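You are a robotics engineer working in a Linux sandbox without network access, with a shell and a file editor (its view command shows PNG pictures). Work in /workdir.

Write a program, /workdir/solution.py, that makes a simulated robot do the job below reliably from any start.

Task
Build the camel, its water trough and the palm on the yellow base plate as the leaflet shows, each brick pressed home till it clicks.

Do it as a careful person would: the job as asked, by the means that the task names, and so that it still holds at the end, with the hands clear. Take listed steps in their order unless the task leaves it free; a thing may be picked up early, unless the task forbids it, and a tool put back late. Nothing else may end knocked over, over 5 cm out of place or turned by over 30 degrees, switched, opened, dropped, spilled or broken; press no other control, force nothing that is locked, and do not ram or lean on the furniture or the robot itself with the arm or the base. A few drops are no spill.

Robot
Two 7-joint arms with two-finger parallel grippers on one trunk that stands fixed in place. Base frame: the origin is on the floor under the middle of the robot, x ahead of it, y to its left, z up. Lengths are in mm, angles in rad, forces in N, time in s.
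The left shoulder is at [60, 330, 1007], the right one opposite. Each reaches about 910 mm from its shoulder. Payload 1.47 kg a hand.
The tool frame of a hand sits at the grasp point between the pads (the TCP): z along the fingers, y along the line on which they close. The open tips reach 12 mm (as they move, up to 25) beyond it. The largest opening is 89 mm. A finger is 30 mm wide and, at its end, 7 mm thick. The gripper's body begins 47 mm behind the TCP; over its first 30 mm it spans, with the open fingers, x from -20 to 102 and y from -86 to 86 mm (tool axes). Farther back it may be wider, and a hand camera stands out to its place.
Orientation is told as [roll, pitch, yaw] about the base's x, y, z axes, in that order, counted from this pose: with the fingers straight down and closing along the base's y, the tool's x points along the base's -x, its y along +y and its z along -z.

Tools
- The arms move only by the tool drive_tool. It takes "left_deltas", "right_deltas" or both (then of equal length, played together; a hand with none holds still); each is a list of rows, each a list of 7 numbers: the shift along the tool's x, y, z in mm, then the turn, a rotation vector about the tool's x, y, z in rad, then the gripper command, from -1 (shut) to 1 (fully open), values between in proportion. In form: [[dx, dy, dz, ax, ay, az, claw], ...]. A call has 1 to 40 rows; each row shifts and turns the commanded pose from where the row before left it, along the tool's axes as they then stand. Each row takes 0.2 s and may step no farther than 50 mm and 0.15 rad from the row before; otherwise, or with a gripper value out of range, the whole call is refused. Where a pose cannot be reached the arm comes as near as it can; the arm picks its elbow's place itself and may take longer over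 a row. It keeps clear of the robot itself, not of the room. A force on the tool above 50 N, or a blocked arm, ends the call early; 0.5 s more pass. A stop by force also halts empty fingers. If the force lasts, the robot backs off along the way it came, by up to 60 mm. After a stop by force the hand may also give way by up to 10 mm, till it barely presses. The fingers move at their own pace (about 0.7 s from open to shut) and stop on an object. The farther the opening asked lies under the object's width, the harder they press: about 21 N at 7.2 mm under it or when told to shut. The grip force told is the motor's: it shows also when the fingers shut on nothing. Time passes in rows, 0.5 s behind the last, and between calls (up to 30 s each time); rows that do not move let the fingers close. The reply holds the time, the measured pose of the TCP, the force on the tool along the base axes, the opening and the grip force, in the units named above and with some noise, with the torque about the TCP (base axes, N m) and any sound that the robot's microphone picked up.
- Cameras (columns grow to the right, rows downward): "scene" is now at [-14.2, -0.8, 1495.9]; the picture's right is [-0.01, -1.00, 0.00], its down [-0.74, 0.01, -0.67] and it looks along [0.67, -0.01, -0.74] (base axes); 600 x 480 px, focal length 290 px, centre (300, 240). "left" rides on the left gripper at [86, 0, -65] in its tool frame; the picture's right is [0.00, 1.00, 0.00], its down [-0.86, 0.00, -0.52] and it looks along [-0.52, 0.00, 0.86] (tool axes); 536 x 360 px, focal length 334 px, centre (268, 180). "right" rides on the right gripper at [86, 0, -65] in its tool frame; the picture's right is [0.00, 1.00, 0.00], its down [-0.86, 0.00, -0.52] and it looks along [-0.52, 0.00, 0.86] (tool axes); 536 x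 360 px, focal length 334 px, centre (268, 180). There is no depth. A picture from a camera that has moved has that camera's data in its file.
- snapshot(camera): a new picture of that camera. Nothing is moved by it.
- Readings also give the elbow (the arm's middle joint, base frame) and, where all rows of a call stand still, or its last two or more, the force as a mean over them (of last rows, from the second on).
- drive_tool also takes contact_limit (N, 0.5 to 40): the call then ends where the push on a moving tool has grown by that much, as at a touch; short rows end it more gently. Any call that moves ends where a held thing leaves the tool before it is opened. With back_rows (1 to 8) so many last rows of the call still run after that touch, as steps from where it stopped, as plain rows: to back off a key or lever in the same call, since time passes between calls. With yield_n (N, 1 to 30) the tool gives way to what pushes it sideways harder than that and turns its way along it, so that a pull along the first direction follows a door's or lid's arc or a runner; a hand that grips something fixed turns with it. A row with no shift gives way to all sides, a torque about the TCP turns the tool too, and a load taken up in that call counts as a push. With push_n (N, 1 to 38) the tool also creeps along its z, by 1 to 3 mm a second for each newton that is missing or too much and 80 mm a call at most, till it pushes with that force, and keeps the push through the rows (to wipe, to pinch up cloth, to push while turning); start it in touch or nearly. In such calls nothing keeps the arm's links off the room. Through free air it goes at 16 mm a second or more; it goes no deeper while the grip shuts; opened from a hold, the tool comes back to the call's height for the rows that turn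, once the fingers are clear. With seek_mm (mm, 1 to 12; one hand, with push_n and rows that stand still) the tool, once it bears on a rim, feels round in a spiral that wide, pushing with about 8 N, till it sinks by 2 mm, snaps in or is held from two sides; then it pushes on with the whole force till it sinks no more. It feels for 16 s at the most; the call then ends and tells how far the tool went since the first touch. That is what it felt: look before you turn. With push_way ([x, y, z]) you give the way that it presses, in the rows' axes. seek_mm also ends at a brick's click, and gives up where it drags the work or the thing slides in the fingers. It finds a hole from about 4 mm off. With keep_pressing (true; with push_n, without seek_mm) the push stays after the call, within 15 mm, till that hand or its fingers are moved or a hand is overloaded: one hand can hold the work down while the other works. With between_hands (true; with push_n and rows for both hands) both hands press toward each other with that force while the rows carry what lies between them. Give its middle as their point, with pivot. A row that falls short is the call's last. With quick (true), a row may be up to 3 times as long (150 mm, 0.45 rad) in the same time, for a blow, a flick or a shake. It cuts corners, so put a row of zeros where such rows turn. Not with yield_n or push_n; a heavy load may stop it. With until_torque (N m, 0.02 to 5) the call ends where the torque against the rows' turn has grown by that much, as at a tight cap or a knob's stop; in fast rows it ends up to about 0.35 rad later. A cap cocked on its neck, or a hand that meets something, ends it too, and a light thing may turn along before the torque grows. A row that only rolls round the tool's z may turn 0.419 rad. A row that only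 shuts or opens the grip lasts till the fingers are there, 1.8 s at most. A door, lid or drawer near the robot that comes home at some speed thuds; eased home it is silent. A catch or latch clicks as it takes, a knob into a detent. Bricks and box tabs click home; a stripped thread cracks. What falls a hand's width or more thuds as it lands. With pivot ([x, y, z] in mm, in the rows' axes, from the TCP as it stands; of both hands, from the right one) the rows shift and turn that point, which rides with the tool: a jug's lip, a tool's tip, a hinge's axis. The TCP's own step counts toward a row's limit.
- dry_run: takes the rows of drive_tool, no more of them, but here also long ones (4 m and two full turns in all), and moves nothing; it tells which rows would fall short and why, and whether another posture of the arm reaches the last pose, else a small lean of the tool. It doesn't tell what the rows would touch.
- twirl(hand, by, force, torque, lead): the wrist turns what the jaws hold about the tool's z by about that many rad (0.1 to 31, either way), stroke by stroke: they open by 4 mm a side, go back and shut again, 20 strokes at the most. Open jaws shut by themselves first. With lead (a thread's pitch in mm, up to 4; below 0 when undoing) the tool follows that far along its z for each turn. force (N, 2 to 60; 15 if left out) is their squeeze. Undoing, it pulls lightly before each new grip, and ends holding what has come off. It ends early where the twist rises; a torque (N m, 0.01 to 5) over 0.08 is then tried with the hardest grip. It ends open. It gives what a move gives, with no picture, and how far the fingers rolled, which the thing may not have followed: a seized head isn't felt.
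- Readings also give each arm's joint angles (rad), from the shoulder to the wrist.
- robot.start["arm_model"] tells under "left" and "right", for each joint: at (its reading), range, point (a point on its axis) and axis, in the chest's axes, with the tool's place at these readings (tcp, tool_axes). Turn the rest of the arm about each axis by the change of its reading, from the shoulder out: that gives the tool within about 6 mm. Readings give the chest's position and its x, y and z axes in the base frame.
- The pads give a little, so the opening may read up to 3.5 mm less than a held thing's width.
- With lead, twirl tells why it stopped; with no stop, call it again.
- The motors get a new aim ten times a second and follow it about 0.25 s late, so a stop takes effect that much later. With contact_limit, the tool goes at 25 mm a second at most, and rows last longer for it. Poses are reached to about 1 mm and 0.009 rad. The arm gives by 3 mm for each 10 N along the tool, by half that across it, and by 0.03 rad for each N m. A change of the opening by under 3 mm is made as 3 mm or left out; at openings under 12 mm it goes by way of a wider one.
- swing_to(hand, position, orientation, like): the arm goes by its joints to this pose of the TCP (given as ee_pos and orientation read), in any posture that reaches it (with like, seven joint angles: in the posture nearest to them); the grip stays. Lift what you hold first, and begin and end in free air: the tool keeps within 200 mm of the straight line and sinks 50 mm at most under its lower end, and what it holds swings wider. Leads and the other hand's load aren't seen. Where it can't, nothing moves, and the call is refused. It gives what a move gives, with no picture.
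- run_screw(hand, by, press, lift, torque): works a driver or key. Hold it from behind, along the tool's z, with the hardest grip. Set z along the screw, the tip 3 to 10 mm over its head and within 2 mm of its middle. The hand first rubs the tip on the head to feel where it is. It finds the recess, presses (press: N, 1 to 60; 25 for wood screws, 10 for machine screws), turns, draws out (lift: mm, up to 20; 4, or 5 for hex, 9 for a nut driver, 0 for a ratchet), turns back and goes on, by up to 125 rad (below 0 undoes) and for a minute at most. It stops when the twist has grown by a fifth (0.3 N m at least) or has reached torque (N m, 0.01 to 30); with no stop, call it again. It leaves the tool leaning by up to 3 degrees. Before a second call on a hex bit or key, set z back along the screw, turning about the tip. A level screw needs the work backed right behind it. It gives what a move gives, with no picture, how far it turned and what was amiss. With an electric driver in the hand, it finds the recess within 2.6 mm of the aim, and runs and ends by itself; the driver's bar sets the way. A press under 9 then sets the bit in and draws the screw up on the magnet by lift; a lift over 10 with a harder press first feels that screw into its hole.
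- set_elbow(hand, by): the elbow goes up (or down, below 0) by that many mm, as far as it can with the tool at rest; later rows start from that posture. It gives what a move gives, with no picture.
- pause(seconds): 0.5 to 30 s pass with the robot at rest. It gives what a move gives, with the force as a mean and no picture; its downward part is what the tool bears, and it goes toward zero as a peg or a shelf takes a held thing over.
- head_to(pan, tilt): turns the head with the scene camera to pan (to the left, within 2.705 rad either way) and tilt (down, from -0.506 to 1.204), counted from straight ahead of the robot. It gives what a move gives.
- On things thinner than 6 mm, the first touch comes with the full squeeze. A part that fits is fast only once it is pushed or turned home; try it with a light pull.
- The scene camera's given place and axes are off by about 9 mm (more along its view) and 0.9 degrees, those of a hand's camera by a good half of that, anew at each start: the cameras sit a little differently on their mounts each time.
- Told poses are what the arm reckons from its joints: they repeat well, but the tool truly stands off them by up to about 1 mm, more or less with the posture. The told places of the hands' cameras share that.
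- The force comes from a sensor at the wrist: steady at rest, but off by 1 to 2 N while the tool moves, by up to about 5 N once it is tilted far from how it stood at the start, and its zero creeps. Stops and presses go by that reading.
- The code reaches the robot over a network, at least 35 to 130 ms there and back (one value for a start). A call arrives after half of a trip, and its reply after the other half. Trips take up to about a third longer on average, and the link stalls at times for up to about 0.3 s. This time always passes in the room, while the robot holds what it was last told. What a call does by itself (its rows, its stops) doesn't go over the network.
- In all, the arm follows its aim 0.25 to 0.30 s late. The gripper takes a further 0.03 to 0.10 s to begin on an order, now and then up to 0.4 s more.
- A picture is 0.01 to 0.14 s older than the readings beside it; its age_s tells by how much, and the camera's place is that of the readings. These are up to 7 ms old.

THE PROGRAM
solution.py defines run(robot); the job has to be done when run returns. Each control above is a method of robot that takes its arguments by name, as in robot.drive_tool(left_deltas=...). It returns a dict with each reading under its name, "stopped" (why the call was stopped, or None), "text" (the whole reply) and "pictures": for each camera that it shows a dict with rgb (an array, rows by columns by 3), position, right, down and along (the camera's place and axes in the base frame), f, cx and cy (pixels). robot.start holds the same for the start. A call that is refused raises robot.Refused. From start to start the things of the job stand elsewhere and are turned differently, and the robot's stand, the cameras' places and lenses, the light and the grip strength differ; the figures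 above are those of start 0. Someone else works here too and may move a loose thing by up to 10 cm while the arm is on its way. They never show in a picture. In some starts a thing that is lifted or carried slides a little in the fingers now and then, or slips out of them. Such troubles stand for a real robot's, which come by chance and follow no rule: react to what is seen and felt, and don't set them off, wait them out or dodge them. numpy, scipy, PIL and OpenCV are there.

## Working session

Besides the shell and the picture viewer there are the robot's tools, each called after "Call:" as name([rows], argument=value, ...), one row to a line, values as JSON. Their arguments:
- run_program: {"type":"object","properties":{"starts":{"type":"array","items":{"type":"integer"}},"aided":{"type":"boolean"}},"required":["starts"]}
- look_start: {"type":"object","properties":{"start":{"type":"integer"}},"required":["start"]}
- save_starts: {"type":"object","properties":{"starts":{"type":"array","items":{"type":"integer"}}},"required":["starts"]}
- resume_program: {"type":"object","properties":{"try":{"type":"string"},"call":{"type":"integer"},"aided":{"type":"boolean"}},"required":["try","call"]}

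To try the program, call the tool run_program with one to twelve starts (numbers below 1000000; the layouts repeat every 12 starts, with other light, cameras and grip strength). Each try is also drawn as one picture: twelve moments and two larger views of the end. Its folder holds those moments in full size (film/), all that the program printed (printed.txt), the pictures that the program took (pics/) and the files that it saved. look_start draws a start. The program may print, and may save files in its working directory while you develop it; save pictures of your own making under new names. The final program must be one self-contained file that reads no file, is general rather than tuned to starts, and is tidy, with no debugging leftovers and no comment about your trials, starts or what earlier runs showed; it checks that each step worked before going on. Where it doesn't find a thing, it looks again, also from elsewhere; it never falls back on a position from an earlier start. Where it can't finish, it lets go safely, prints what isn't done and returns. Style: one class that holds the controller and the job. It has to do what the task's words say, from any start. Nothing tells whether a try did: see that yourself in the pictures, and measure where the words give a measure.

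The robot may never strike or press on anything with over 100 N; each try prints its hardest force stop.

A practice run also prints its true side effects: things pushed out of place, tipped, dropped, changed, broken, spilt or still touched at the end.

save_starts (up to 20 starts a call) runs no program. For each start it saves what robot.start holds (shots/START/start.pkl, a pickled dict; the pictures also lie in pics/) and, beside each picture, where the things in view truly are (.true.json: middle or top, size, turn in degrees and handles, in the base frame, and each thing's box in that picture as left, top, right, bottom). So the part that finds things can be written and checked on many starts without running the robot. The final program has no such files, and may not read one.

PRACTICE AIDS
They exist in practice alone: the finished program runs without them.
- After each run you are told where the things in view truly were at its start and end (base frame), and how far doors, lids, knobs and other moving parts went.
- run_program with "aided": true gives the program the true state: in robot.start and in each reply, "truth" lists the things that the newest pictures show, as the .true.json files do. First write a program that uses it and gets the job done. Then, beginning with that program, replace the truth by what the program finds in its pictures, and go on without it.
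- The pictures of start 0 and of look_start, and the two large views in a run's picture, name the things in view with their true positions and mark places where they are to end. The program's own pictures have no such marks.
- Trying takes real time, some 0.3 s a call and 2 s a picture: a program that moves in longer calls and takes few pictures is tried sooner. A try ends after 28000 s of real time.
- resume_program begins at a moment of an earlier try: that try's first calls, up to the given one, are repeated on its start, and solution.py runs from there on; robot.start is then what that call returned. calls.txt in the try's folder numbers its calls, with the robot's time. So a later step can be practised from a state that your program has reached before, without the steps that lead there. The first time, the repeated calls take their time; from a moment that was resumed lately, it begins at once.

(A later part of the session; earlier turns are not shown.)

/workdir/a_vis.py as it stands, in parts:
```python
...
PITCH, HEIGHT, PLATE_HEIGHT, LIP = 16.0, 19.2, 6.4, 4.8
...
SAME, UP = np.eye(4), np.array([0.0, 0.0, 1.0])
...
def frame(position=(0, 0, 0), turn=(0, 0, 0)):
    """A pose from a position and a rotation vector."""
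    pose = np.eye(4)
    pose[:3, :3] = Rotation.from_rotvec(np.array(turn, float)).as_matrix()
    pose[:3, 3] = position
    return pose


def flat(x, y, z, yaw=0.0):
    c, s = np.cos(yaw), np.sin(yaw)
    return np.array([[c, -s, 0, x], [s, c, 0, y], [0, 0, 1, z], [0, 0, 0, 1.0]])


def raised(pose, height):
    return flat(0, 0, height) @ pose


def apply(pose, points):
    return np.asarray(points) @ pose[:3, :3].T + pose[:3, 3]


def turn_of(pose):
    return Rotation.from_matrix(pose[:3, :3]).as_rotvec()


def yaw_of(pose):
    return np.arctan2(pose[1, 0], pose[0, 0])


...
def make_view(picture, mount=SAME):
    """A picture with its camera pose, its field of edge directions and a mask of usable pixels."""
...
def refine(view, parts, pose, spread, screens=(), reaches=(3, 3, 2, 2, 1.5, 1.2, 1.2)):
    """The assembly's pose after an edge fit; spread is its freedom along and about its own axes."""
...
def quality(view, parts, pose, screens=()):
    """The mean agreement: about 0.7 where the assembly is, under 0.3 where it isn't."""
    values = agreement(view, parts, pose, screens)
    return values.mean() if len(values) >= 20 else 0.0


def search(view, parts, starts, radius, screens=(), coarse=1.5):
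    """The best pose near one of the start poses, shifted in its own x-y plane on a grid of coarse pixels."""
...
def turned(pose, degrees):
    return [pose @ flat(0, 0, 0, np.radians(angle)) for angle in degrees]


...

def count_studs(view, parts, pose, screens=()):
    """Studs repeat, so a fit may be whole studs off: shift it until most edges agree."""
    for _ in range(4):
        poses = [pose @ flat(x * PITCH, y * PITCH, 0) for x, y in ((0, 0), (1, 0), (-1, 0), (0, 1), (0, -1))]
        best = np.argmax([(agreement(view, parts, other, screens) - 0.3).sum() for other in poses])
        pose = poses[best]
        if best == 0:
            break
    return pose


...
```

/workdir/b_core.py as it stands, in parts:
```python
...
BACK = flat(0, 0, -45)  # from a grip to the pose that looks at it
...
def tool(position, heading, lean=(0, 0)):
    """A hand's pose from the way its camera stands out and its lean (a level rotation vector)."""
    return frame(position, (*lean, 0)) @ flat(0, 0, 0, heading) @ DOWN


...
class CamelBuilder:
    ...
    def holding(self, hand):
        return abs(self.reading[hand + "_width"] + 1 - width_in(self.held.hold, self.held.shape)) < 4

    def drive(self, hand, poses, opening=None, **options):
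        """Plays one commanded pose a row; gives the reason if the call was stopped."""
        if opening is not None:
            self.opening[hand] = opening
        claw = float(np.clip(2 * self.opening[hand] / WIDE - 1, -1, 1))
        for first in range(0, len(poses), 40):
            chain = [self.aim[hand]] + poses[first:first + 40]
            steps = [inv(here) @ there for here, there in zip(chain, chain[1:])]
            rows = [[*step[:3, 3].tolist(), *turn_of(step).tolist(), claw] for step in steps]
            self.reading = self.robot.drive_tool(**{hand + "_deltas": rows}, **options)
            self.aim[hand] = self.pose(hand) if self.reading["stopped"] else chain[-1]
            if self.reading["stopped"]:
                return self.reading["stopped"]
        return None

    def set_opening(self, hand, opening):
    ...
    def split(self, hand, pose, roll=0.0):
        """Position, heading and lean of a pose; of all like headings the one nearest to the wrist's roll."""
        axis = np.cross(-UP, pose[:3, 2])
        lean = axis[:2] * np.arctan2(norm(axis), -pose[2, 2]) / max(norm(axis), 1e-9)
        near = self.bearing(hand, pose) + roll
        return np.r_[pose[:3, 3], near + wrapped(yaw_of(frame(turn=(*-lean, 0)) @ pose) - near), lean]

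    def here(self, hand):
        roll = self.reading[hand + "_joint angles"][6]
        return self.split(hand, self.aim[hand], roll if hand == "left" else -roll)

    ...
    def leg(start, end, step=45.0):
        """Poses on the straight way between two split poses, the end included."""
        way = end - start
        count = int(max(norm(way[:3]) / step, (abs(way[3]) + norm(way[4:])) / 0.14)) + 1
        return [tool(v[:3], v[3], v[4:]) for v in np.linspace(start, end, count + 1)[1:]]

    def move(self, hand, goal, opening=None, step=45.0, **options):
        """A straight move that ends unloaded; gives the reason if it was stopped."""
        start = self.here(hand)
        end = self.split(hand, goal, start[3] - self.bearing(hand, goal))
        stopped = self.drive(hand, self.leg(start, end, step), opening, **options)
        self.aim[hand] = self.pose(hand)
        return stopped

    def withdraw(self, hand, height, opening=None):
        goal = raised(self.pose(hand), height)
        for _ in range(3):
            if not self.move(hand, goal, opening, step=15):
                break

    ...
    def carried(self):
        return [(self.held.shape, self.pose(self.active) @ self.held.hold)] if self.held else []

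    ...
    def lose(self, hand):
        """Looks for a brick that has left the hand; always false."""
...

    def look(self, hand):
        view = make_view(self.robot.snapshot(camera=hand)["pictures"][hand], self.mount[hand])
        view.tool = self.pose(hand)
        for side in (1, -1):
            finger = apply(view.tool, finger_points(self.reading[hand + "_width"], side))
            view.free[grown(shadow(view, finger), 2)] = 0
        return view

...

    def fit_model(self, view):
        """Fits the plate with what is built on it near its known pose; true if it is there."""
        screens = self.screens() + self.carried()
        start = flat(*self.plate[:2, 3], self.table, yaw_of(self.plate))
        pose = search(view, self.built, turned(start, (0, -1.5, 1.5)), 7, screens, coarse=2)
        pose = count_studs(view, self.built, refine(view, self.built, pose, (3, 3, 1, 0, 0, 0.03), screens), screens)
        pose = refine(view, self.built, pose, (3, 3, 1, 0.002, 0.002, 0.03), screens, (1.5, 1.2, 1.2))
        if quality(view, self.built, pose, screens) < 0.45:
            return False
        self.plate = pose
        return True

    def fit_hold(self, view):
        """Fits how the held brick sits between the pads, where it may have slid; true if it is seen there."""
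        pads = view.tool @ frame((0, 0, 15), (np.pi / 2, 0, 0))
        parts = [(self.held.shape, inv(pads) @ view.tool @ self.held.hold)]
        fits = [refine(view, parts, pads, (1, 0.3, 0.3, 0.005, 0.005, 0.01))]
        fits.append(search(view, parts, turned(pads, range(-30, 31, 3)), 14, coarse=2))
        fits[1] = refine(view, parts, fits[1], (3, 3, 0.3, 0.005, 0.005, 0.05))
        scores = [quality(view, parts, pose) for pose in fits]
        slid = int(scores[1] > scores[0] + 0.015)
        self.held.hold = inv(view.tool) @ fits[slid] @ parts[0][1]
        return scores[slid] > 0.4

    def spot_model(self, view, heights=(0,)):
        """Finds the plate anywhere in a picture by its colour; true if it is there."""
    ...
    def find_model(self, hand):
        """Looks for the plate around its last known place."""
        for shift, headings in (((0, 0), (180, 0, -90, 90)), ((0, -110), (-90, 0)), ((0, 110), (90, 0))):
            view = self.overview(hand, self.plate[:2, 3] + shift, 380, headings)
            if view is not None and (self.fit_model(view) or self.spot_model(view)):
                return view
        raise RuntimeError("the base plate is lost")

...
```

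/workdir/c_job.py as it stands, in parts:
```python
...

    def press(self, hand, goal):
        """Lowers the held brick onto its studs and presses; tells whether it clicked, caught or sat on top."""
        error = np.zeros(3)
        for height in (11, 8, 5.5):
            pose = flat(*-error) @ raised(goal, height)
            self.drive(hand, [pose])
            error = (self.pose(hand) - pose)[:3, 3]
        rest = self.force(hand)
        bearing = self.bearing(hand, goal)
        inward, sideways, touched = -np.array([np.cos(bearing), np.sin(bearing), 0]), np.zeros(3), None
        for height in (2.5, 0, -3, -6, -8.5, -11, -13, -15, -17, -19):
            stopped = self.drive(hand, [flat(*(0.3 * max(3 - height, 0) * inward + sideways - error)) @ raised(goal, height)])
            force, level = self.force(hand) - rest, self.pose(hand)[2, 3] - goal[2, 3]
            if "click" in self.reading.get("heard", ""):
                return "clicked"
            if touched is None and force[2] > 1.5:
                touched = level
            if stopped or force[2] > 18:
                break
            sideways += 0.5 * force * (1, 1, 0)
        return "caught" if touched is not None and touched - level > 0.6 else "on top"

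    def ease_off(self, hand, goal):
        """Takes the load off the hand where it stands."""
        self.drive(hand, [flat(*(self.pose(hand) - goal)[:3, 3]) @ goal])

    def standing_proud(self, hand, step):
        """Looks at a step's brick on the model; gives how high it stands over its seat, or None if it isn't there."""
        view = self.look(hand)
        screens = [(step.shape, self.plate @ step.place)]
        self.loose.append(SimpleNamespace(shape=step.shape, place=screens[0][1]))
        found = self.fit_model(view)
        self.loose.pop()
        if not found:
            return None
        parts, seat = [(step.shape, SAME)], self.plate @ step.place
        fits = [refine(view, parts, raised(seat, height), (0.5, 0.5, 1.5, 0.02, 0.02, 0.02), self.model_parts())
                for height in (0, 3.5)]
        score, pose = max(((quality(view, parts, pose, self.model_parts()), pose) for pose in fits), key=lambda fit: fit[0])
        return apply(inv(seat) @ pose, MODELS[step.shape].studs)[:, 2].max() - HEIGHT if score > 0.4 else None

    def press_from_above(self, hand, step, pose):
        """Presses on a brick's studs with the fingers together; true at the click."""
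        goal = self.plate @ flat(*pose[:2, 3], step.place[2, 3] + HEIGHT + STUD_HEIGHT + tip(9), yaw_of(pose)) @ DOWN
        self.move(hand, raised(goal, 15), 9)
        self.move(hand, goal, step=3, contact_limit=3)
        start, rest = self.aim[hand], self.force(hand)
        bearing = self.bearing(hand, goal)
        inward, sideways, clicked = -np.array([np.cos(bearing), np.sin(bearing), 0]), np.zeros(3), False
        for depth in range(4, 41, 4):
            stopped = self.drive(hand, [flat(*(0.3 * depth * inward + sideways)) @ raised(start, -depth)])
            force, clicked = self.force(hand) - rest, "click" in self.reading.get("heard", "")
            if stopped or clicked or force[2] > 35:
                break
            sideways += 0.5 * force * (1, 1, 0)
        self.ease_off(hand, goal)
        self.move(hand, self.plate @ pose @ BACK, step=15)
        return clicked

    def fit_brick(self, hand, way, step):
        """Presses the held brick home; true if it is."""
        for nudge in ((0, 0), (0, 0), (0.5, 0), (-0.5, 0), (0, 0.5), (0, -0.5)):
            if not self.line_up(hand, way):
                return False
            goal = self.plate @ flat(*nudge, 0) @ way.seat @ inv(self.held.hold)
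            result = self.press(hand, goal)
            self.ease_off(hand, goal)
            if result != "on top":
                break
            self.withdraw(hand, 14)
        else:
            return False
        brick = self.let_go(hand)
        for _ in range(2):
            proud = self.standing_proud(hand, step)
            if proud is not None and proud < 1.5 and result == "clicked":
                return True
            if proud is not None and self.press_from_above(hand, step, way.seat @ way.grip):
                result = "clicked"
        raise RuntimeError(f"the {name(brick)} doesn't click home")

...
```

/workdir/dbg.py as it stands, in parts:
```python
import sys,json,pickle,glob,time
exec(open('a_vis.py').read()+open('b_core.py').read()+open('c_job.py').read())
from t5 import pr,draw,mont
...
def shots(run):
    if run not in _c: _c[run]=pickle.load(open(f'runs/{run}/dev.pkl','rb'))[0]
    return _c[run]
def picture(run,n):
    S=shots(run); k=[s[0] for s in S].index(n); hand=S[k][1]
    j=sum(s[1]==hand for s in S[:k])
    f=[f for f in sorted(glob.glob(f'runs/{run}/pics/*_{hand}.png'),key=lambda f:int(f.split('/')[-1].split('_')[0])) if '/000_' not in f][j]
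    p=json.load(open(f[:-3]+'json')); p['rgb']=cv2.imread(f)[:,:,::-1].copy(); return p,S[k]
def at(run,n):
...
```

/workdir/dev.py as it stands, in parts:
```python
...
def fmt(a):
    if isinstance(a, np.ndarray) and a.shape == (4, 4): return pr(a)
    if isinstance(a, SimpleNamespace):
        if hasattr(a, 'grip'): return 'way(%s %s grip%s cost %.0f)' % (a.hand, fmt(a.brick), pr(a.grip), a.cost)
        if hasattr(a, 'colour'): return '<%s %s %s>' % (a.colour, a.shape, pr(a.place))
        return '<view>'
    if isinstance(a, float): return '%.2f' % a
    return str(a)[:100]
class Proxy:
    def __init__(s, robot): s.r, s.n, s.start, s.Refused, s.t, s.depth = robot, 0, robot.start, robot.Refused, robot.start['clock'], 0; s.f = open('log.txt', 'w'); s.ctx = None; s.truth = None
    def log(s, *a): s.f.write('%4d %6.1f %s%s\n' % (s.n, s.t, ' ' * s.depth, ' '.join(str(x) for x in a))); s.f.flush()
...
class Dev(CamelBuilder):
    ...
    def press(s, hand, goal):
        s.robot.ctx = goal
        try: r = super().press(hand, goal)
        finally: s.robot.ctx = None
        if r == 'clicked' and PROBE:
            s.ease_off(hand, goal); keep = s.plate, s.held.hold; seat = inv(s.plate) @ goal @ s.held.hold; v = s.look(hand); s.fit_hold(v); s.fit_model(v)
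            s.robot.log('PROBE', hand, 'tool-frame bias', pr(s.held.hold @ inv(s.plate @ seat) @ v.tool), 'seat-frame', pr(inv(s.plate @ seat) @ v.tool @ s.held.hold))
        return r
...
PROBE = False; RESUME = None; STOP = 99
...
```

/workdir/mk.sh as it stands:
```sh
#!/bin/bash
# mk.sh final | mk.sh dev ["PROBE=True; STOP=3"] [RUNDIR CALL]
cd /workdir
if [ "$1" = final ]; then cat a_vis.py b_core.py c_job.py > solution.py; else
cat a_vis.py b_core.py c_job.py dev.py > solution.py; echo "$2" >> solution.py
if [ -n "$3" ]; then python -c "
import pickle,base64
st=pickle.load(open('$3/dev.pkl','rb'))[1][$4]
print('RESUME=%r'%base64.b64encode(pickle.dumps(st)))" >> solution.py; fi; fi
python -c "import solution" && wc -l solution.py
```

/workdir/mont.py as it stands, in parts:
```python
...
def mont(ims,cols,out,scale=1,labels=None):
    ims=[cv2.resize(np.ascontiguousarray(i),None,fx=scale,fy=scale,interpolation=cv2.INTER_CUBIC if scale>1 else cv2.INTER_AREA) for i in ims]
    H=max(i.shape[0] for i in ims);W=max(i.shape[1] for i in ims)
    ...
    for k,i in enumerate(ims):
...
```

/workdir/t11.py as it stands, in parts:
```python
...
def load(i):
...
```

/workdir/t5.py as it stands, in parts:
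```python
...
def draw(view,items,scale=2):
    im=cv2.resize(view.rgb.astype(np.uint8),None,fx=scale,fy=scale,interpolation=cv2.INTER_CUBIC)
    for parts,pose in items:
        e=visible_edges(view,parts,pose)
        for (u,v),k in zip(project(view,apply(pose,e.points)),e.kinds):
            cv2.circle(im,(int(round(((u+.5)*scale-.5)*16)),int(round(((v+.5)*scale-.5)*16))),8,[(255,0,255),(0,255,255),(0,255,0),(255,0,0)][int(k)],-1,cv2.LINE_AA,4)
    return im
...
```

```bash
cd /workdir && cat runs/010_start0/log.txt
```

```text
A single 2.5
[ 0.1 -0.3  0.4 -0.  -0.   0. ] [ 0.1 -0.2  0.5] [ 0.1 -0.2  0.5]
[ 0.1  0.1  0.5 -0.  -0.   0. ] [0.  0.1 0.5] [0.  0.1 0.5]
[ 0.1  0.1 -0.2 -0.  -0.   0. ] [ 0.   0.1 -0.2] [ 0.   0.1 -0.2]
[ 0.2  0.1  0.3 -0.  -0.   0. ] [0.1 0.1 0.4] [0.1 0.1 0.4]
[ 0.1  0.1  0.1 -0.  -0.   0. ] [0.2 0.  0. ] [0.2 0.  0. ]
[ 0.  -0.1  0.1 -0.  -0.   0. ] [ 0.1 -0.1  0.1] [ 0.1 -0.1  0.1]
[ 0.1 -0.3  0.6 -0.  -0.   0. ] [ 0.2 -0.3  0.5] [ 0.2 -0.3  0.5]
[ 0.  -0.2  0.2 -0.  -0.   0. ] [ 0.  -0.2  0.1] [ 0.  -0.2  0.1]
B +2 still
[ 0.  -0.2  0.5 -0.  -0.   0. ] [ 0.  -0.2  0.6]
[ 0.  -0.2  0.  -0.  -0.   0. ] [ 0.  -0.2  0.1]
[-0.1 -0.1  0.4 -0.  -0.   0. ] [ 0.  -0.1  0.4]
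[ 0.1  0.   0.1 -0.  -0.   0. ] [0.1 0.  0.1]
[ 0.1 -0.3  0.6 -0.  -0.   0. ] [ 0.1 -0.3  0.6]
[ 0.1 -0.2  0.1 -0.  -0.   0. ] [ 0.1 -0.2  0.1]
[ 0.1 -0.4  0.  -0.  -0.   0. ] [ 0.1 -0.4 -0.1]
[ 0.1 -0.3  0.7 -0.  -0.   0. ] [ 0.1 -0.3  0.5]
C 1.2
[ 0.   -0.4  -0.7  -0.    0.13  0.  ]
[ 0.1 -0.2  0.  -0.  -0.   0. ]
[ 0.  -0.1  0.3 -0.  -0.   0. ]
[ 0.  -0.1  0.4 -0.  -0.   0. ]
[ 0.  -0.1  0.5 -0.  -0.   0. ]
[ 0.1 -0.1  0.4 -0.  -0.   0. ]
[-0.2  0.   0.4 -0.  -0.   0. ]
[-0.2  0.2  0.6 -0.  -0.   0. ]
[-0.2 -0.1  0.4 -0.  -0.   0. ]
[-0.1 -0.1 -0.1 -0.  -0.   0. ]
[-0.2  0.  -0.1 -0.  -0.   0. ]
[ 0.1 -0.1 -0.2 -0.  -0.   0. ]
D slow 6 contact
[-0.1 -0.3  0.4 -0.  -0.   0. ] [-0.1 -0.2  0.5]
[-0.1  0.4  0.7 -0.  -0.   0. ] [-0.1  0.5  0.8]
[-0.3  0.2  0.6 -0.  -0.   0. ] [-0.3  0.2  0.5]
[-0.3 -0.1  0.4 -0.  -0.   0. ] [-0.3 -0.1  0.1]
[ 0.2  0.3  0.2 -0.  -0.   0. ] [0.1 0.4 0.4]
[ 0.   0.   0.2 -0.  -0.   0. ] [0.  0.1 0. ]
E lateral
[-0.3  0.3  0.2 -0.  -0.   0. ] [-0.2  0.2  0.3]
[ 0.5  0.1  0.5 -0.  -0.   0. ] [0.4 0.1 0.6]
[ 0.3 -0.3  0.6 -0.  -0.   0. ] [ 0.3 -0.3  0.7]
[ 0.3  0.4 -0.2 -0.  -0.   0. ] [ 0.3  0.3 -0.2]
[ 0.9 -0.3  0.2 -0.  -0.   0. ] [ 0.8 -0.3  0.3]
[ 0.   0.   0.4 -0.  -0.   0. ] [0.  0.1 0.5]
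F big
[  0.1  -1.  -14.4  -0.   -0.    0. ] [  0.1  -1.  -14.5] [  0.1  -1.  -14.5]
[  0.2   -0.4  -13.7   -0.05  -0.1   -0.  ] [  0.5  -0.9 -14. ] [  0.5  -0.8 -14. ]
[-16.4  -1.1 -31.1  -0.   -0.    0. ] [-16.4  -1.  -30.8] [-16.4  -1.  -30.9]
[-16.9   -0.7  -30.3   -0.05  -0.1   -0.  ] [-17.1  -1.3 -31.3] [-17.1  -1.3 -31.3]
[-15.9   -1.3  -31.6   -0.     0.13  -0.06] [-15.8  -1.3 -31.5] [-15.8  -1.3 -31.5]
[-16.7   -0.4  -31.     0.05   0.1    0.11] [-16.   -1.5 -30.6] [-16.   -1.5 -30.6]
G still
[-16.    -1.5  -30.6   -0.     0.13  -0.06]
[-16.    -1.5  -30.6   -0.     0.13  -0.06]
[-16.    -1.5  -30.6   -0.     0.13  -0.06]
[-16.    -1.5  -30.6   -0.     0.13  -0.06]
```

```bash
cd /workdir && cat > t12.py <<'EOF'
from dbg import *
for run in ('009_start0','009_start5'):
    S=shots(run); p0=json.load(open(f'runs/{run}/pics/000_right.json'))
    offs={}
    for s in S:
        p,_=picture(run,s[0]); cam=make_view(p).camera if False else frame(p['position'],Rotation.from_matrix(np.stack([p['right'],p['down'],p['along']],1)).as_rotvec())
        offs.setdefault(s[1],[]).append(np.r_[(inv(s[2])@cam)[:3,3],turn_of(inv(s[2])@cam)])
    O={h:np.median(o,0) for h,o in offs.items()}
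    print(run,{h:(o.round(3),np.std(offs[h],0).round(3)) for h,o in O.items()})
    ims=[]
    for s in S:
        if s[4]['held'] is None: continue
        c,v=at(run,s[0]); h=s[1]; v.tool=v.camera@inv(c.mount[h])@inv(frame(O[h][:3],O[h][3:]))
        H=np.eye(4); H[:3,:3]=np.round(c.held.hold[:3,:3]); H[2,3]=33 if c.held.hold[2,3]>31 else 29
        parts=[(c.held.shape,SAME)]; P=refine(v,parts,v.tool@H,(3,3,3,.005,.005,.005))
        print(s[0],h,(inv(v.tool)@P)[:3,3],round(quality(v,parts,P),2))
        if len(ims)<2 and s[0]>70: ims+= [draw(v,[(parts,P)],5)[950:1700,950:1750], cv2.resize((np.sqrt(v.rgb/255)*255).astype(np.uint8),None,fx=5,fy=5,interpolation=cv2.INTER_CUBIC)[950:1700,950:1750]]
    if run=='009_start0': mont(ims,2,'tmp/m.png',1)
EOF
python t12.py; grep -v "LOOK\|hold\|^ *\[\|^ *$" runs/009_start5/log.txt | cut -c1-170 | sed -n '20,60p'
```

```text
009_start0 {'right': (array([ 87.4 ,  -0.18, -65.37,  -0.43,  -0.42,   1.53]), array([0.61, 0.53, 0.23, 0.  , 0.  , 0.  ])), 'left': (array([ 85.82,   0.01, -64.8 ,  -0.42,  -0.43,   1.53]), array([0.54, 0.41, 0.34, 0.  , 0.  , 0.  ]))}
52 right [ 1.23 -0.13 29.92] 0.68
74 right [-0.32 -0.3  33.8 ] 0.61
76 right [-0.14 -0.28 33.68] 0.64
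78 right [-0.03 -0.25 33.58] 0.66
80 right [-0.04 -0.26 33.53] 0.62
95 right [ 0.16 -0.37 33.29] 0.65
97 right [-0.1  -0.36 33.51] 0.66
99 right [ 0.07 -0.35 33.37] 0.61
101 right [ 0.05 -0.33 33.43] 0.63
103 right [ 0.17 -0.34 33.35] 0.61
105 right [-0.15 -0.3  33.62] 0.75
127 right [-0.73 -0.35 33.38] 0.62
129 right [-0.39 -0.33 33.1 ] 0.65
131 right [-0.39 -0.32 33.07] 0.64
133 right [-0.34 -0.25 33.02] 0.64
135 right [-0.42 -0.33 33.1 ] 0.64
137 right [-0.45 -0.32 33.14] 0.65
139 right [-0.45 -0.27 33.13] 0.74
152 right [-0.85 -0.38 33.15] 0.64
154 right [-0.54 -0.34 32.91] 0.66
156 right [-0.72 -0.36 33.04] 0.63
158 right [-0.51 -0.36 32.87] 0.65
160 right [-0.6  -0.36 32.94] 0.64
162 right [-0.47 -0.31 32.76] 0.66
009_start5 {'right': (array([ 87.03,  -0.76, -65.3 ,  -0.42,  -0.42,   1.53]), array([0.44, 0.39, 0.24, 0.  , 0.  , 0.  ])), 'left': (array([ 85.95,   0.07, -64.89,  -0.43,  -0.43,   1.53]), array([0.49, 0.35, 0.23, 0.  , 0.  , 0.  ]))}
59 right [-0.89 -0.64 32.83] 0.67
61 right [-0.79 -0.64 32.76] 0.71
63 right [-0.77 -0.58 32.78] 0.72
65 right [-0.73 -0.65 32.71] 0.69
67 right [-0.73 -0.63 32.7 ] 0.69
69 right [-0.77 -0.64 32.78] 0.71
71 right [-1.02 -0.6  32.89] 0.72
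84 right [-1.24 -0.63 34.  ] 0.7
86 right [-0.91 -0.6  33.76] 0.73
88 right [-0.84 -0.63 33.7 ] 0.74
90 right [-0.84 -0.63 33.71] 0.74
92 right [-0.91 -0.65 33.76] 0.73
94 right [-0.88 -0.62 33.74] 0.74
96 right [-1.18 -0.63 33.98] 0.74
109 right [-0.74 -0.61 33.89] 0.68
111 right [-0.09 -0.64 33.4 ] 0.73
113 right [-0.11 -0.6  33.4 ] 0.75
115 right [-0.08 -0.6  33.38] 0.75
117 right [-0.6  -0.61 33.8 ] 0.74
131 left [-0.05 -1.76 28.5 ] 0.06
154 right [-0.64 -0.52 33.27] 0.69
156 right [-0.79 -0.53 33.37] 0.74
158 right [-0.74 -0.61 33.33] 0.75
180 right [-0.67 -0.58 36.79] 0.67
182 right [-0.73 -0.54 36.83] 0.7
184 right [-0.65 -0.55 36.75] 0.73
186 right [-0.67 -0.52 36.78] 0.7
188 right [-0.66 -0.52 36.75] 0.7
190 right [-0.18 -0.57 31.35] 0.16
192 right [-0.85 -0.58 36.93] 0.76
  40   98.8 > choose_site
  40   98.8 < choose_site [596.66 29.09 740.16 0.0 0.0 -90.54]
  40   98.8 > bring_plate
  43  110.3  model True [684.15 20.76 740.18 -0.03 -0.0 -55.34] q 0.80
  50  122.8  model True [597.7 29.51 740.61 -0.07 -0.04 -90.36] q 0.81
  50  122.8 == ADVANCE step 1 brown 2x2 brick cpu 23
  50  122.8 > pick right <brown 2x2 [717.14 -146.45 740.16 0.0 0.0 79.97]> [0.0 0.0 33.0 180.0 0.0 180.0] [0.0 -0.0 33.0 180.0 0.0 180.0]
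  57  133.1 < pick True
  57  133.1 > line_up right way(right <brown 2x2 [717.51 -146.62 740.16 0.0 0.0 80.04]> grip[0.0 0.0 33.0 180.0 0.0 180.0] cost 0)
  59  135.4  model True [597.82 13.06 740.12 -0.03 -0.02 -90.34] q 0.85
  61  137.3  model True [597.39 45.33 740.54 -0.02 -0.02 -90.35] q 0.85
  63  139.5  model True [597.86 29.24 740.23 -0.02 -0.02 -90.34] q 0.84
  65  141.2  model True [597.45 13.04 740.42 -0.03 -0.01 -90.33] q 0.83
  67  143.0  model True [597.65 45.47 740.23 -0.02 -0.01 -90.36] q 0.84
  69  144.9  model True [597.8 29.22 740.39 -0.03 -0.01 -90.34] q 0.84
  69  144.9 < line_up False
  69  144.9 == ADVANCE step 1 brown 2x2 brick cpu 28
  69  144.9 > put_down right
  73  152.9  . r 8 [719.4, -151.0, 772.8] F [-0.2, 0.2, 0.4] M [-0.03, -0.04, 0.0] w 31.6 g 27.5  stopped in row 8 (right hand): the force on the tool changed by as much 
  73  152.9  > let_go right
  75  155.5  < let_go <brown 2x2 [720.61 -149.26 740.27 -0.23 -0.17 80.02]>
  75  155.5 == ADVANCE step 1 brown 2x2 brick cpu 29
  75  155.5 > pick right <brown 2x2 [720.61 -149.26 740.16 0.0 0.0 80.02]> [0.0 0.0 33.0 180.0 0.0 180.0] [0.0 -0.0 33.0 180.0 0.0 180.0]
  82  163.8 < pick True
  82  163.8 > line_up right way(right <brown 2x2 [719.95 -150.95 740.16 0.0 0.0 80.15]> grip[0.0 0.0 33.0 180.0 0.0 180.0] cost 0)
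  84  166.2  model True [597.8 61.11 740.26 -0.03 -0.03 -90.32] q 0.85
  86  168.3  model True [597.89 29.04 740.17 -0.04 0.01 -90.39] q 0.84
  88  170.3  model True [597.72 13.43 740.03 -0.02 -0.01 -90.32] q 0.84
  90  172.3  model True [597.66 29.28 740.51 -0.03 -0.01 -90.33] q 0.84
  92  174.2  model True [597.34 45.49 739.97 -0.03 -0.04 -90.33] q 0.84
  94  175.9  model True [597.78 29.41 739.94 -0.03 -0.01 -90.32] q 0.83
  94  175.9 < line_up False
  94  175.9 == ADVANCE step 1 brown 2x2 brick cpu 33
  94  175.9 > put_down right
  98  184.2  . r 8 [719.5, -151.6, 773.2] F [0.1, 0.1, 0.2] M [0.01, -0.02, -0.02] w 31.6 g 28.0  stopped in row 8 (right hand): the force on the tool changed by as much 
  98  184.2  > let_go right
 100  186.8  < let_go <brown 2x2 [720.35 -150.61 739.33 -0.05 0.22 80.11]>
 100  186.8 == ADVANCE step 1 brown 2x2 brick cpu 34
 100  186.8 > pick right <brown 2x2 [720.35 -150.61 740.16 0.0 0.0 80.11]> [0.0 0.0 33.0 180.0 0.0 180.0] [0.0 -0.0 33.0 180.0 0.0 180.0]
 107  195.3 < pick True
 107  195.3 > line_up right way(right <brown 2x2 [720.34 -151.37 740.16 0.0 0.0 80.28]> grip[0.0 0.0 33.0 180.0 0.0 180.0] cost 0)
```

View /workdir/tmp/m.png

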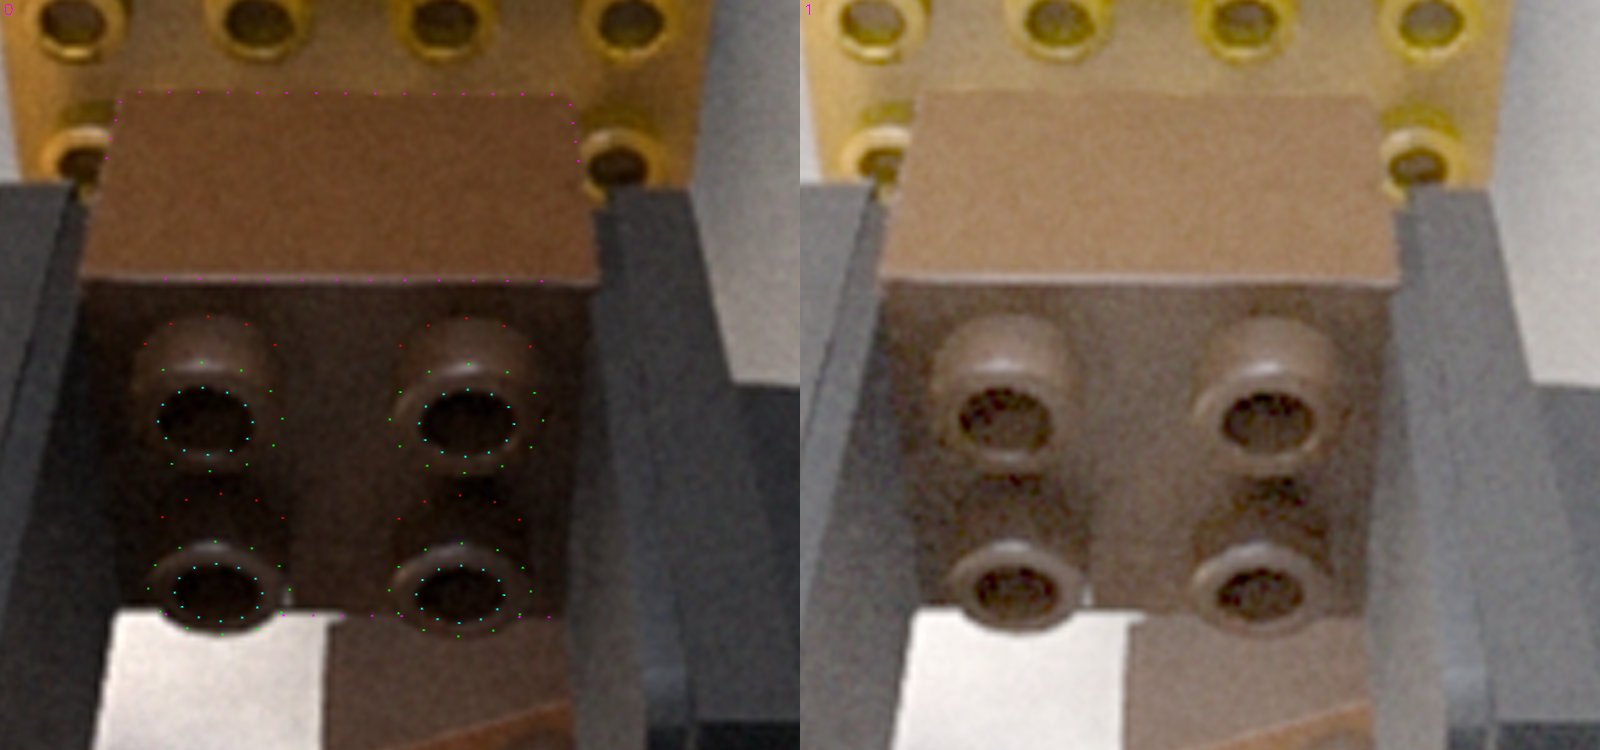

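```bash
cd /workdir && python dbg.py 009_start5 "[124,131,188,190]" 2 1.2; grep -n "^ 1[23][0-9]\|^ 1[89][0-9]" runs/009_start5/log.txt | cut -c1-190 | head -50
```

```text
138: 121  214.3  < let_go <brown 2x2 [720.67 -149.43 739.84 -0.27 -0.0 80.23]>
139: 121  214.3 == ADVANCE step 1 brown 2x2 brick cpu 38
140: 121  214.3 > choose_site
141: 121  214.3 < choose_site [566.81 44.38 740.16 0.0 0.0 -90.54]
142: 121  214.3 > shift <brown 2x2 [556.1 195.75 740.16 0.0 0.0 79.72]>
143: 121  214.3  > pick left <brown 2x2 [556.1 195.75 740.16 0.0 0.0 79.72]> [0.0 4.6 29.63 180.0 10.0 -90.0] [9.67 -0.0 28.38 170.0 0.0 -90.0]
144: 124  222.1   LOOK left [560.6 194.3 813.7 180.0 9.91 -10.23]
145: 129  230.5  < pick True
146: 129  230.5  > put_down left
147: 131  232.6   LOOK left [710.6 179.8 813.8 -179.71 10.08 -10.0]
148: 131  232.6   hold True [10.3   0.44 27.79] change [0.22 0.48 0.14 0.1 -0.34 0.02] q 0.76
149: 131  232.6   table 19 new [] gone [] 2.3s
150: 133  239.4   . l 7 [703.0, 181.9, 769.3] F [-0.3, -0.5, 1.0] M [0.06, -0.05, -0.01] w 31.6 g 28.1  stopped in row 7 (left hand): the force on the tool changed by as much as was asked; t
151: 133  239.4   > let_go left
152: 135  242.0   < let_go <brown 2x2 [708.32 180.5 740.18 0.03 0.02 80.38]>
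153: 135  242.0 < shift True
154: 135  242.0 == ADVANCE step 1 brown 2x2 brick cpu 44
155: 135  242.0 > choose_site
156: 135  242.0 < choose_site [566.81 44.38 740.16 0.0 0.0 -90.54]
157: 135  242.0 > bring_plate
158: 138  250.0  LOOK right [597.3 77.4 805.2 179.77 0.0 -90.27]
159: 138  250.0  model True [597.51 29.02 740.1 -0.03 -0.05 -90.36] q 0.84
194: 180  317.1  LOOK right [598.8 107.2 809.9 179.83 -0.17 -90.39]
195: 180  317.1  hold True [-0.03 -0.79 36.84] change [0.04 -0.78 2.5 0.02 0.76 -0.04] q 0.66
196: 180  317.1  model True [597.5 12.79 739.92 -0.04 -0.01 -90.23] q 0.83
197: 182  318.9  LOOK right [597.7 89.3 801.9 179.89 0.8 -90.39]
198: 182  318.9  hold True [-0.63 -0.45 36.85] change [-0.55 0.36 0.02 0.02 -0.07 0.01] q 0.69
199: 182  318.9  model True [597.45 29.23 739.99 -0.03 -0.02 -90.24] q 0.82
200: 184  320.8  LOOK right [596.7 105.7 799.9 179.77 0.8 -90.39]
201: 184  320.8  hold True [-0.07 -0.74 36.91] change [0.57 -0.27 0.06 0.03 -0.02 0.01] q 0.73
202: 184  320.8  model True [597.46 12.84 739.89 -0.03 -0.0 -90.27] q 0.83
203: 186  322.7  LOOK right [597.6 89.6 800.9 179.89 0.29 -89.99]
204: 186  322.7  hold True [-0.7  -0.63 36.72] change [-0.63 0.06 -0.2 -0.07 0.0 0.09] q 0.70
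205: 186  322.7  model True [597.19 -2.91 740.48 -0.03 -0.01 -90.24] q 0.83
206: 188  324.9  LOOK right [596.5 73.9 803.2 180.0 0.92 -90.5]
207: 188  324.9  hold True [-0.02 -0.37 36.98] change [0.62 0.25 0.26 -0.0 0.08 0.0] q 0.70
208: 188  324.9  model True [597.07 -18.96 740.02 -0.03 -0.03 -90.25] q 0.82
209: 190  327.0  LOOK right [597.5 58.2 800.6 179.89 0.92 -89.99]
210: 190  327.0  hold True [-0.56 -0.39 36.8 ] change [-0.55 -0.03 -0.18 -0.02 0.02 0.02] q 0.69
211: 190  327.0  model True [597.01 -34.99 740.24 -0.03 -0.02 -90.22] q 0.82
212: 190  327.0 < line_up False
213: 190  327.0 == ADVANCE step 1 brown 2x2 brick cpu 60
214: 190  327.0 > put_down right
215: 192  330.2  LOOK right [718.8 -152.3 823.5 -179.77 0.52 -99.1]
216: 192  330.2  hold True [-1.16 -0.68 36.86] change [-0.48 -0.24 0.06 0.07 -0.18 -0.05] q 0.76
217: 194  335.4  . r 8 [719.5, -151.1, 776.6] F [0.1, -0.2, 0.5] M [0.05, 0.0, -0.01] w 31.6 g 28.2  stopped in row 8 (right hand): the force on the tool changed by as much as was asked; the
218: 194  335.4  > let_go right
219: 196  337.9  < let_go <brown 2x2 [720.4 -149.73 739.75 -0.04 0.07 80.98]>
```

View /workdir/tmp/m.png

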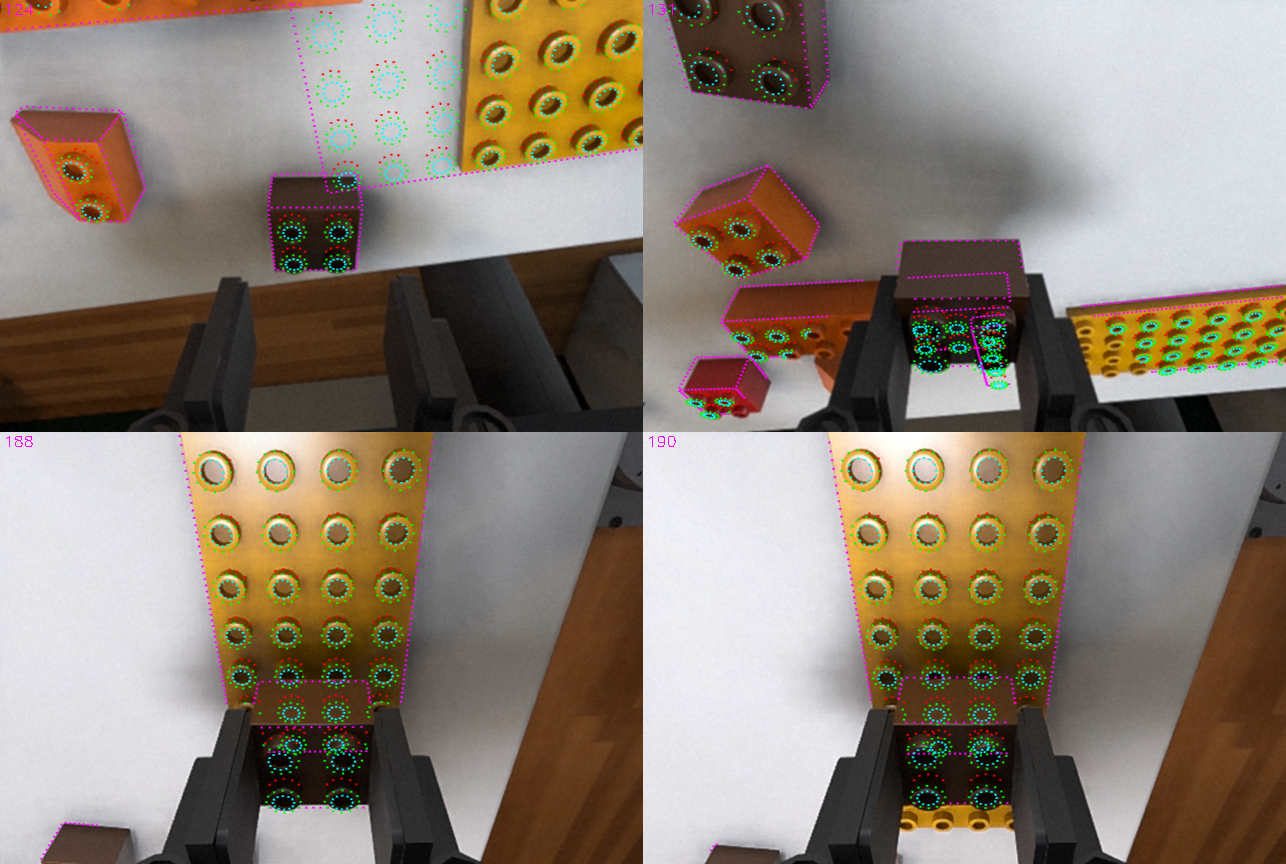

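```bash
cd /workdir && cat > ed.py <<'EOF'
class Ed:
    def __init__(s,f): s.f=f; s.s=open(f).read()
    def rep(s,a,b):
        assert s.s.count(a)==1,(s.s.count(a),a); s.s=s.s.replace(a,b); return s
    def between(s,a,b,new):
        assert s.s.count(a)==1,(s.s.count(a),a); i=s.s.index(a); j=s.s.index(b,i+len(a)) if b else len(s.s); s.s=s.s[:i]+new+s.s[j:]; return s
    def save(s): open(s.f,'w').write(s.s)
EOF
python - <<'EOF'
from ed import Ed
e=Ed('b_core.py')
e.between("    def move(self, hand","    def withdraw(",'''    def catch_up(self, hand, slack):
        """Where a pose wasn't reached, the robot counts on from where the hand is."""
        miss = inv(self.aim[hand]) @ self.pose(hand)
        if norm(miss[:3, 3]) > slack or norm(turn_of(miss)) > slack / 120:
            self.aim[hand] = self.pose(hand)

    def move(self, hand, goal, opening=None, step=45.0, **options):
        """A straight move that ends unloaded; gives the reason if it was stopped."""
        start = self.here(hand)
        end = self.split(hand, goal, start[3] - self.bearing(hand, goal))
        stopped = self.drive(hand, self.leg(start, end, step), opening, **options)
        self.catch_up(hand, 4)
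        return stopped

''')
e.rep('''            self.aim[hand] = self.pose(hand)
            if self.held is not None and not self.holding(hand):
                return self.lose(hand)
            miss = inv(goal) @ self.aim[hand]''','''            self.catch_up(hand, 4)
            if self.held is not None and not self.holding(hand):
                return self.lose(hand)
            miss = inv(goal) @ self.pose(hand)''')
e.rep('''    def look(self, hand):
''','''    def look(self, hand):
        """A picture from the hand, once it has come to rest."""
        self.reading = self.robot.pause(seconds=0.5)
        self.catch_up(hand, 1.5)
''')
e.between("    def fit_model(self","    def fit_hold(",'''    def fit_model(self, view, screens=()):
        """Fits the plate with what is built on it near its known pose; true if it is there."""
        screens = self.screens() + self.carried() + list(screens)
        start = flat(*self.plate[:2, 3], self.table, yaw_of(self.plate))
        pose = search(view, self.built, turned(start, (0, -1.5, 1.5)), 6, screens, coarse=2)
        pose = refine(view, self.built, pose, (3, 3, 1, 0.002, 0.002, 0.03), screens)
        scores = [quality(view, self.built, other, screens) for other in stud_steps(pose)]
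        if scores[0] < max(0.45, max(scores) - 0.04):
            return False
        self.plate = pose
        return True

''')
e.rep("if view is not None and (self.fit_model(view) or self.spot_model(view)):","if view is not None and self.spot_model(view):")
e.save()
e=Ed('a_vis.py')
e.rep('''def count_studs(''','''def stud_steps(pose):
    return [pose @ flat(x * PITCH, y * PITCH, 0) for x, y in ((0, 0), (1, 0), (-1, 0), (0, 1), (0, -1))]


def count_studs(''')
e.rep("        poses = [pose @ flat(x * PITCH, y * PITCH, 0) for x, y in ((0, 0), (1, 0), (-1, 0), (0, 1), (0, -1))]\n","        poses = stud_steps(pose)\n")
e.save()
e=Ed('c_job.py')
e.rep('''        self.aim[hand] = self.pose(hand)
        for _ in range(2):
            if not self.move(hand, self.pose(hand) @ BACK, step=15):''','''        goal = self.pose(hand) @ BACK
        for _ in range(2):
            if not self.move(hand, goal, step=15):''')
e.between("    def press(self, hand, goal):","    def standing_proud(",'''    def push(self, hand, goal, limit):
        """Presses down from where the hand is until a click or a force; gives the click and how far it sank.

        The soft arm slides outward and tilts under load, so each stroke makes up for both.
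        """
        start, rest, levels = self.aim[hand], self.force(hand) * (1, 1, 0), []
        bearing = self.bearing(hand, goal)
        slant = -np.array([0.4 * np.cos(bearing), 0.4 * np.sin(bearing), 1])
        shift, tilt, force = np.zeros(3), np.zeros(3), self.force(hand) - rest
        for _ in range(16):
            shift += np.clip(0.8 * (limit - force[2]), 1.5, 3) * slant + 0.25 * force * (1, 1, 0)
            tilt -= 0.6 * turn_of(self.pose(hand) @ inv(goal)) * (1, 1, 0)
            stopped = self.drive(hand, [frame(start[:3, 3] + shift, tilt) @ frame(turn=turn_of(start))])
            force = self.force(hand) - rest
            clicked = "click" in self.reading.get("heard", "")
            if force[2] > 2:
                levels.append(self.pose(hand)[2, 3])
            sunk = levels[0] - levels[-1] if levels else 0.0
            if stopped or clicked or force[2] > limit or (self.held and force[2] > 12 and sunk < 0.25):
                break
        self.drive(hand, [flat(*(self.pose(hand) - goal)[:3, 3]) @ goal])
        return clicked, sunk

    def press(self, hand, goal):
        """Steers the held brick onto its studs and presses; gives the click and how far it sank."""
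        foot = (0, 0, self.held.hold[2, 3])
        shift = np.zeros(3)
        for count, height in enumerate((11, 8.4, 7.1, 5.8, 4.5, 3.2, 1.9)):
            self.drive(hand, [flat(*shift) @ raised(goal, height)])
            if count == 0:
                rest = self.force(hand)
            if self.force(hand)[2] > rest[2] + 1:
                break
            shift -= (0.7 if count < 2 else 0.4) * (apply(self.pose(hand), foot) - apply(goal, foot)) * (1, 1, 0)
        return self.push(hand, goal, 18)

''')
e.between("        screens = [(step.shape, self.plate @ step.place)]","            return None\n        parts",'''        if not self.fit_model(view, [(step.shape, self.plate @ step.place)]):
''')
e.between("        start, rest = self.aim[hand], self.force(hand)\n        bearing = self.bearing(hand, goal)\n        inward, sideways, clicked","        self.move(hand, self.plate @ pose @ BACK","        clicked = self.push(hand, goal, 35)[0]\n")
e.rep('''            result = self.press(hand, goal)
            self.ease_off(hand, goal)
            if result != "on top":''','''            clicked, sunk = self.press(hand, goal)
            if clicked or sunk > 0.5:''')
e.rep('''proud < 1.5 and result == "clicked":''','''proud < 1.5 and clicked:''')
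e.rep('''                result = "clicked"''','''                clicked = True''')
e.save()
e=Ed('dev.py')
e.rep("if r == 'clicked' and PROBE:\n            s.ease_off(hand, goal); keep","if r[0] and PROBE:\n            keep")
e.rep("    if isinstance(a, float): return '%.2f' % a\n","    if isinstance(a, float): return '%.2f' % a\n    if isinstance(a, (list, tuple)): return '(' + ' '.join(fmt(x) for x in a) + ')'\n")
e.save()
e=Ed('dbg.py')
e.rep("    e=visible","    e=visible") if False else None
e.save()
EOF
cat > lg.sh <<'EOF'
#!/bin/bash
# lg.sh RUN FROM TO [grep -v pattern] : compact log
awk -v a=$2 -v b=$3 '$1+0>=a && $1+0<=b' /workdir/runs/$1/log.txt | grep -v "${4:-XXXX}" | sed 's/orange/o/g; s/brown/b/g; s/np.float64//g; s/ 0.0 0.0 / /g; s/, / /g; s/stopped in row/STOP/; s/the force on the tool changed by as much.*/touch/; s/  */ /g' | cut -c1-${5:-150}
EOF
chmod +x lg.sh; ./mk.sh dev "PROBE=True; STOP=6"
```

```text
1451 solution.py
```

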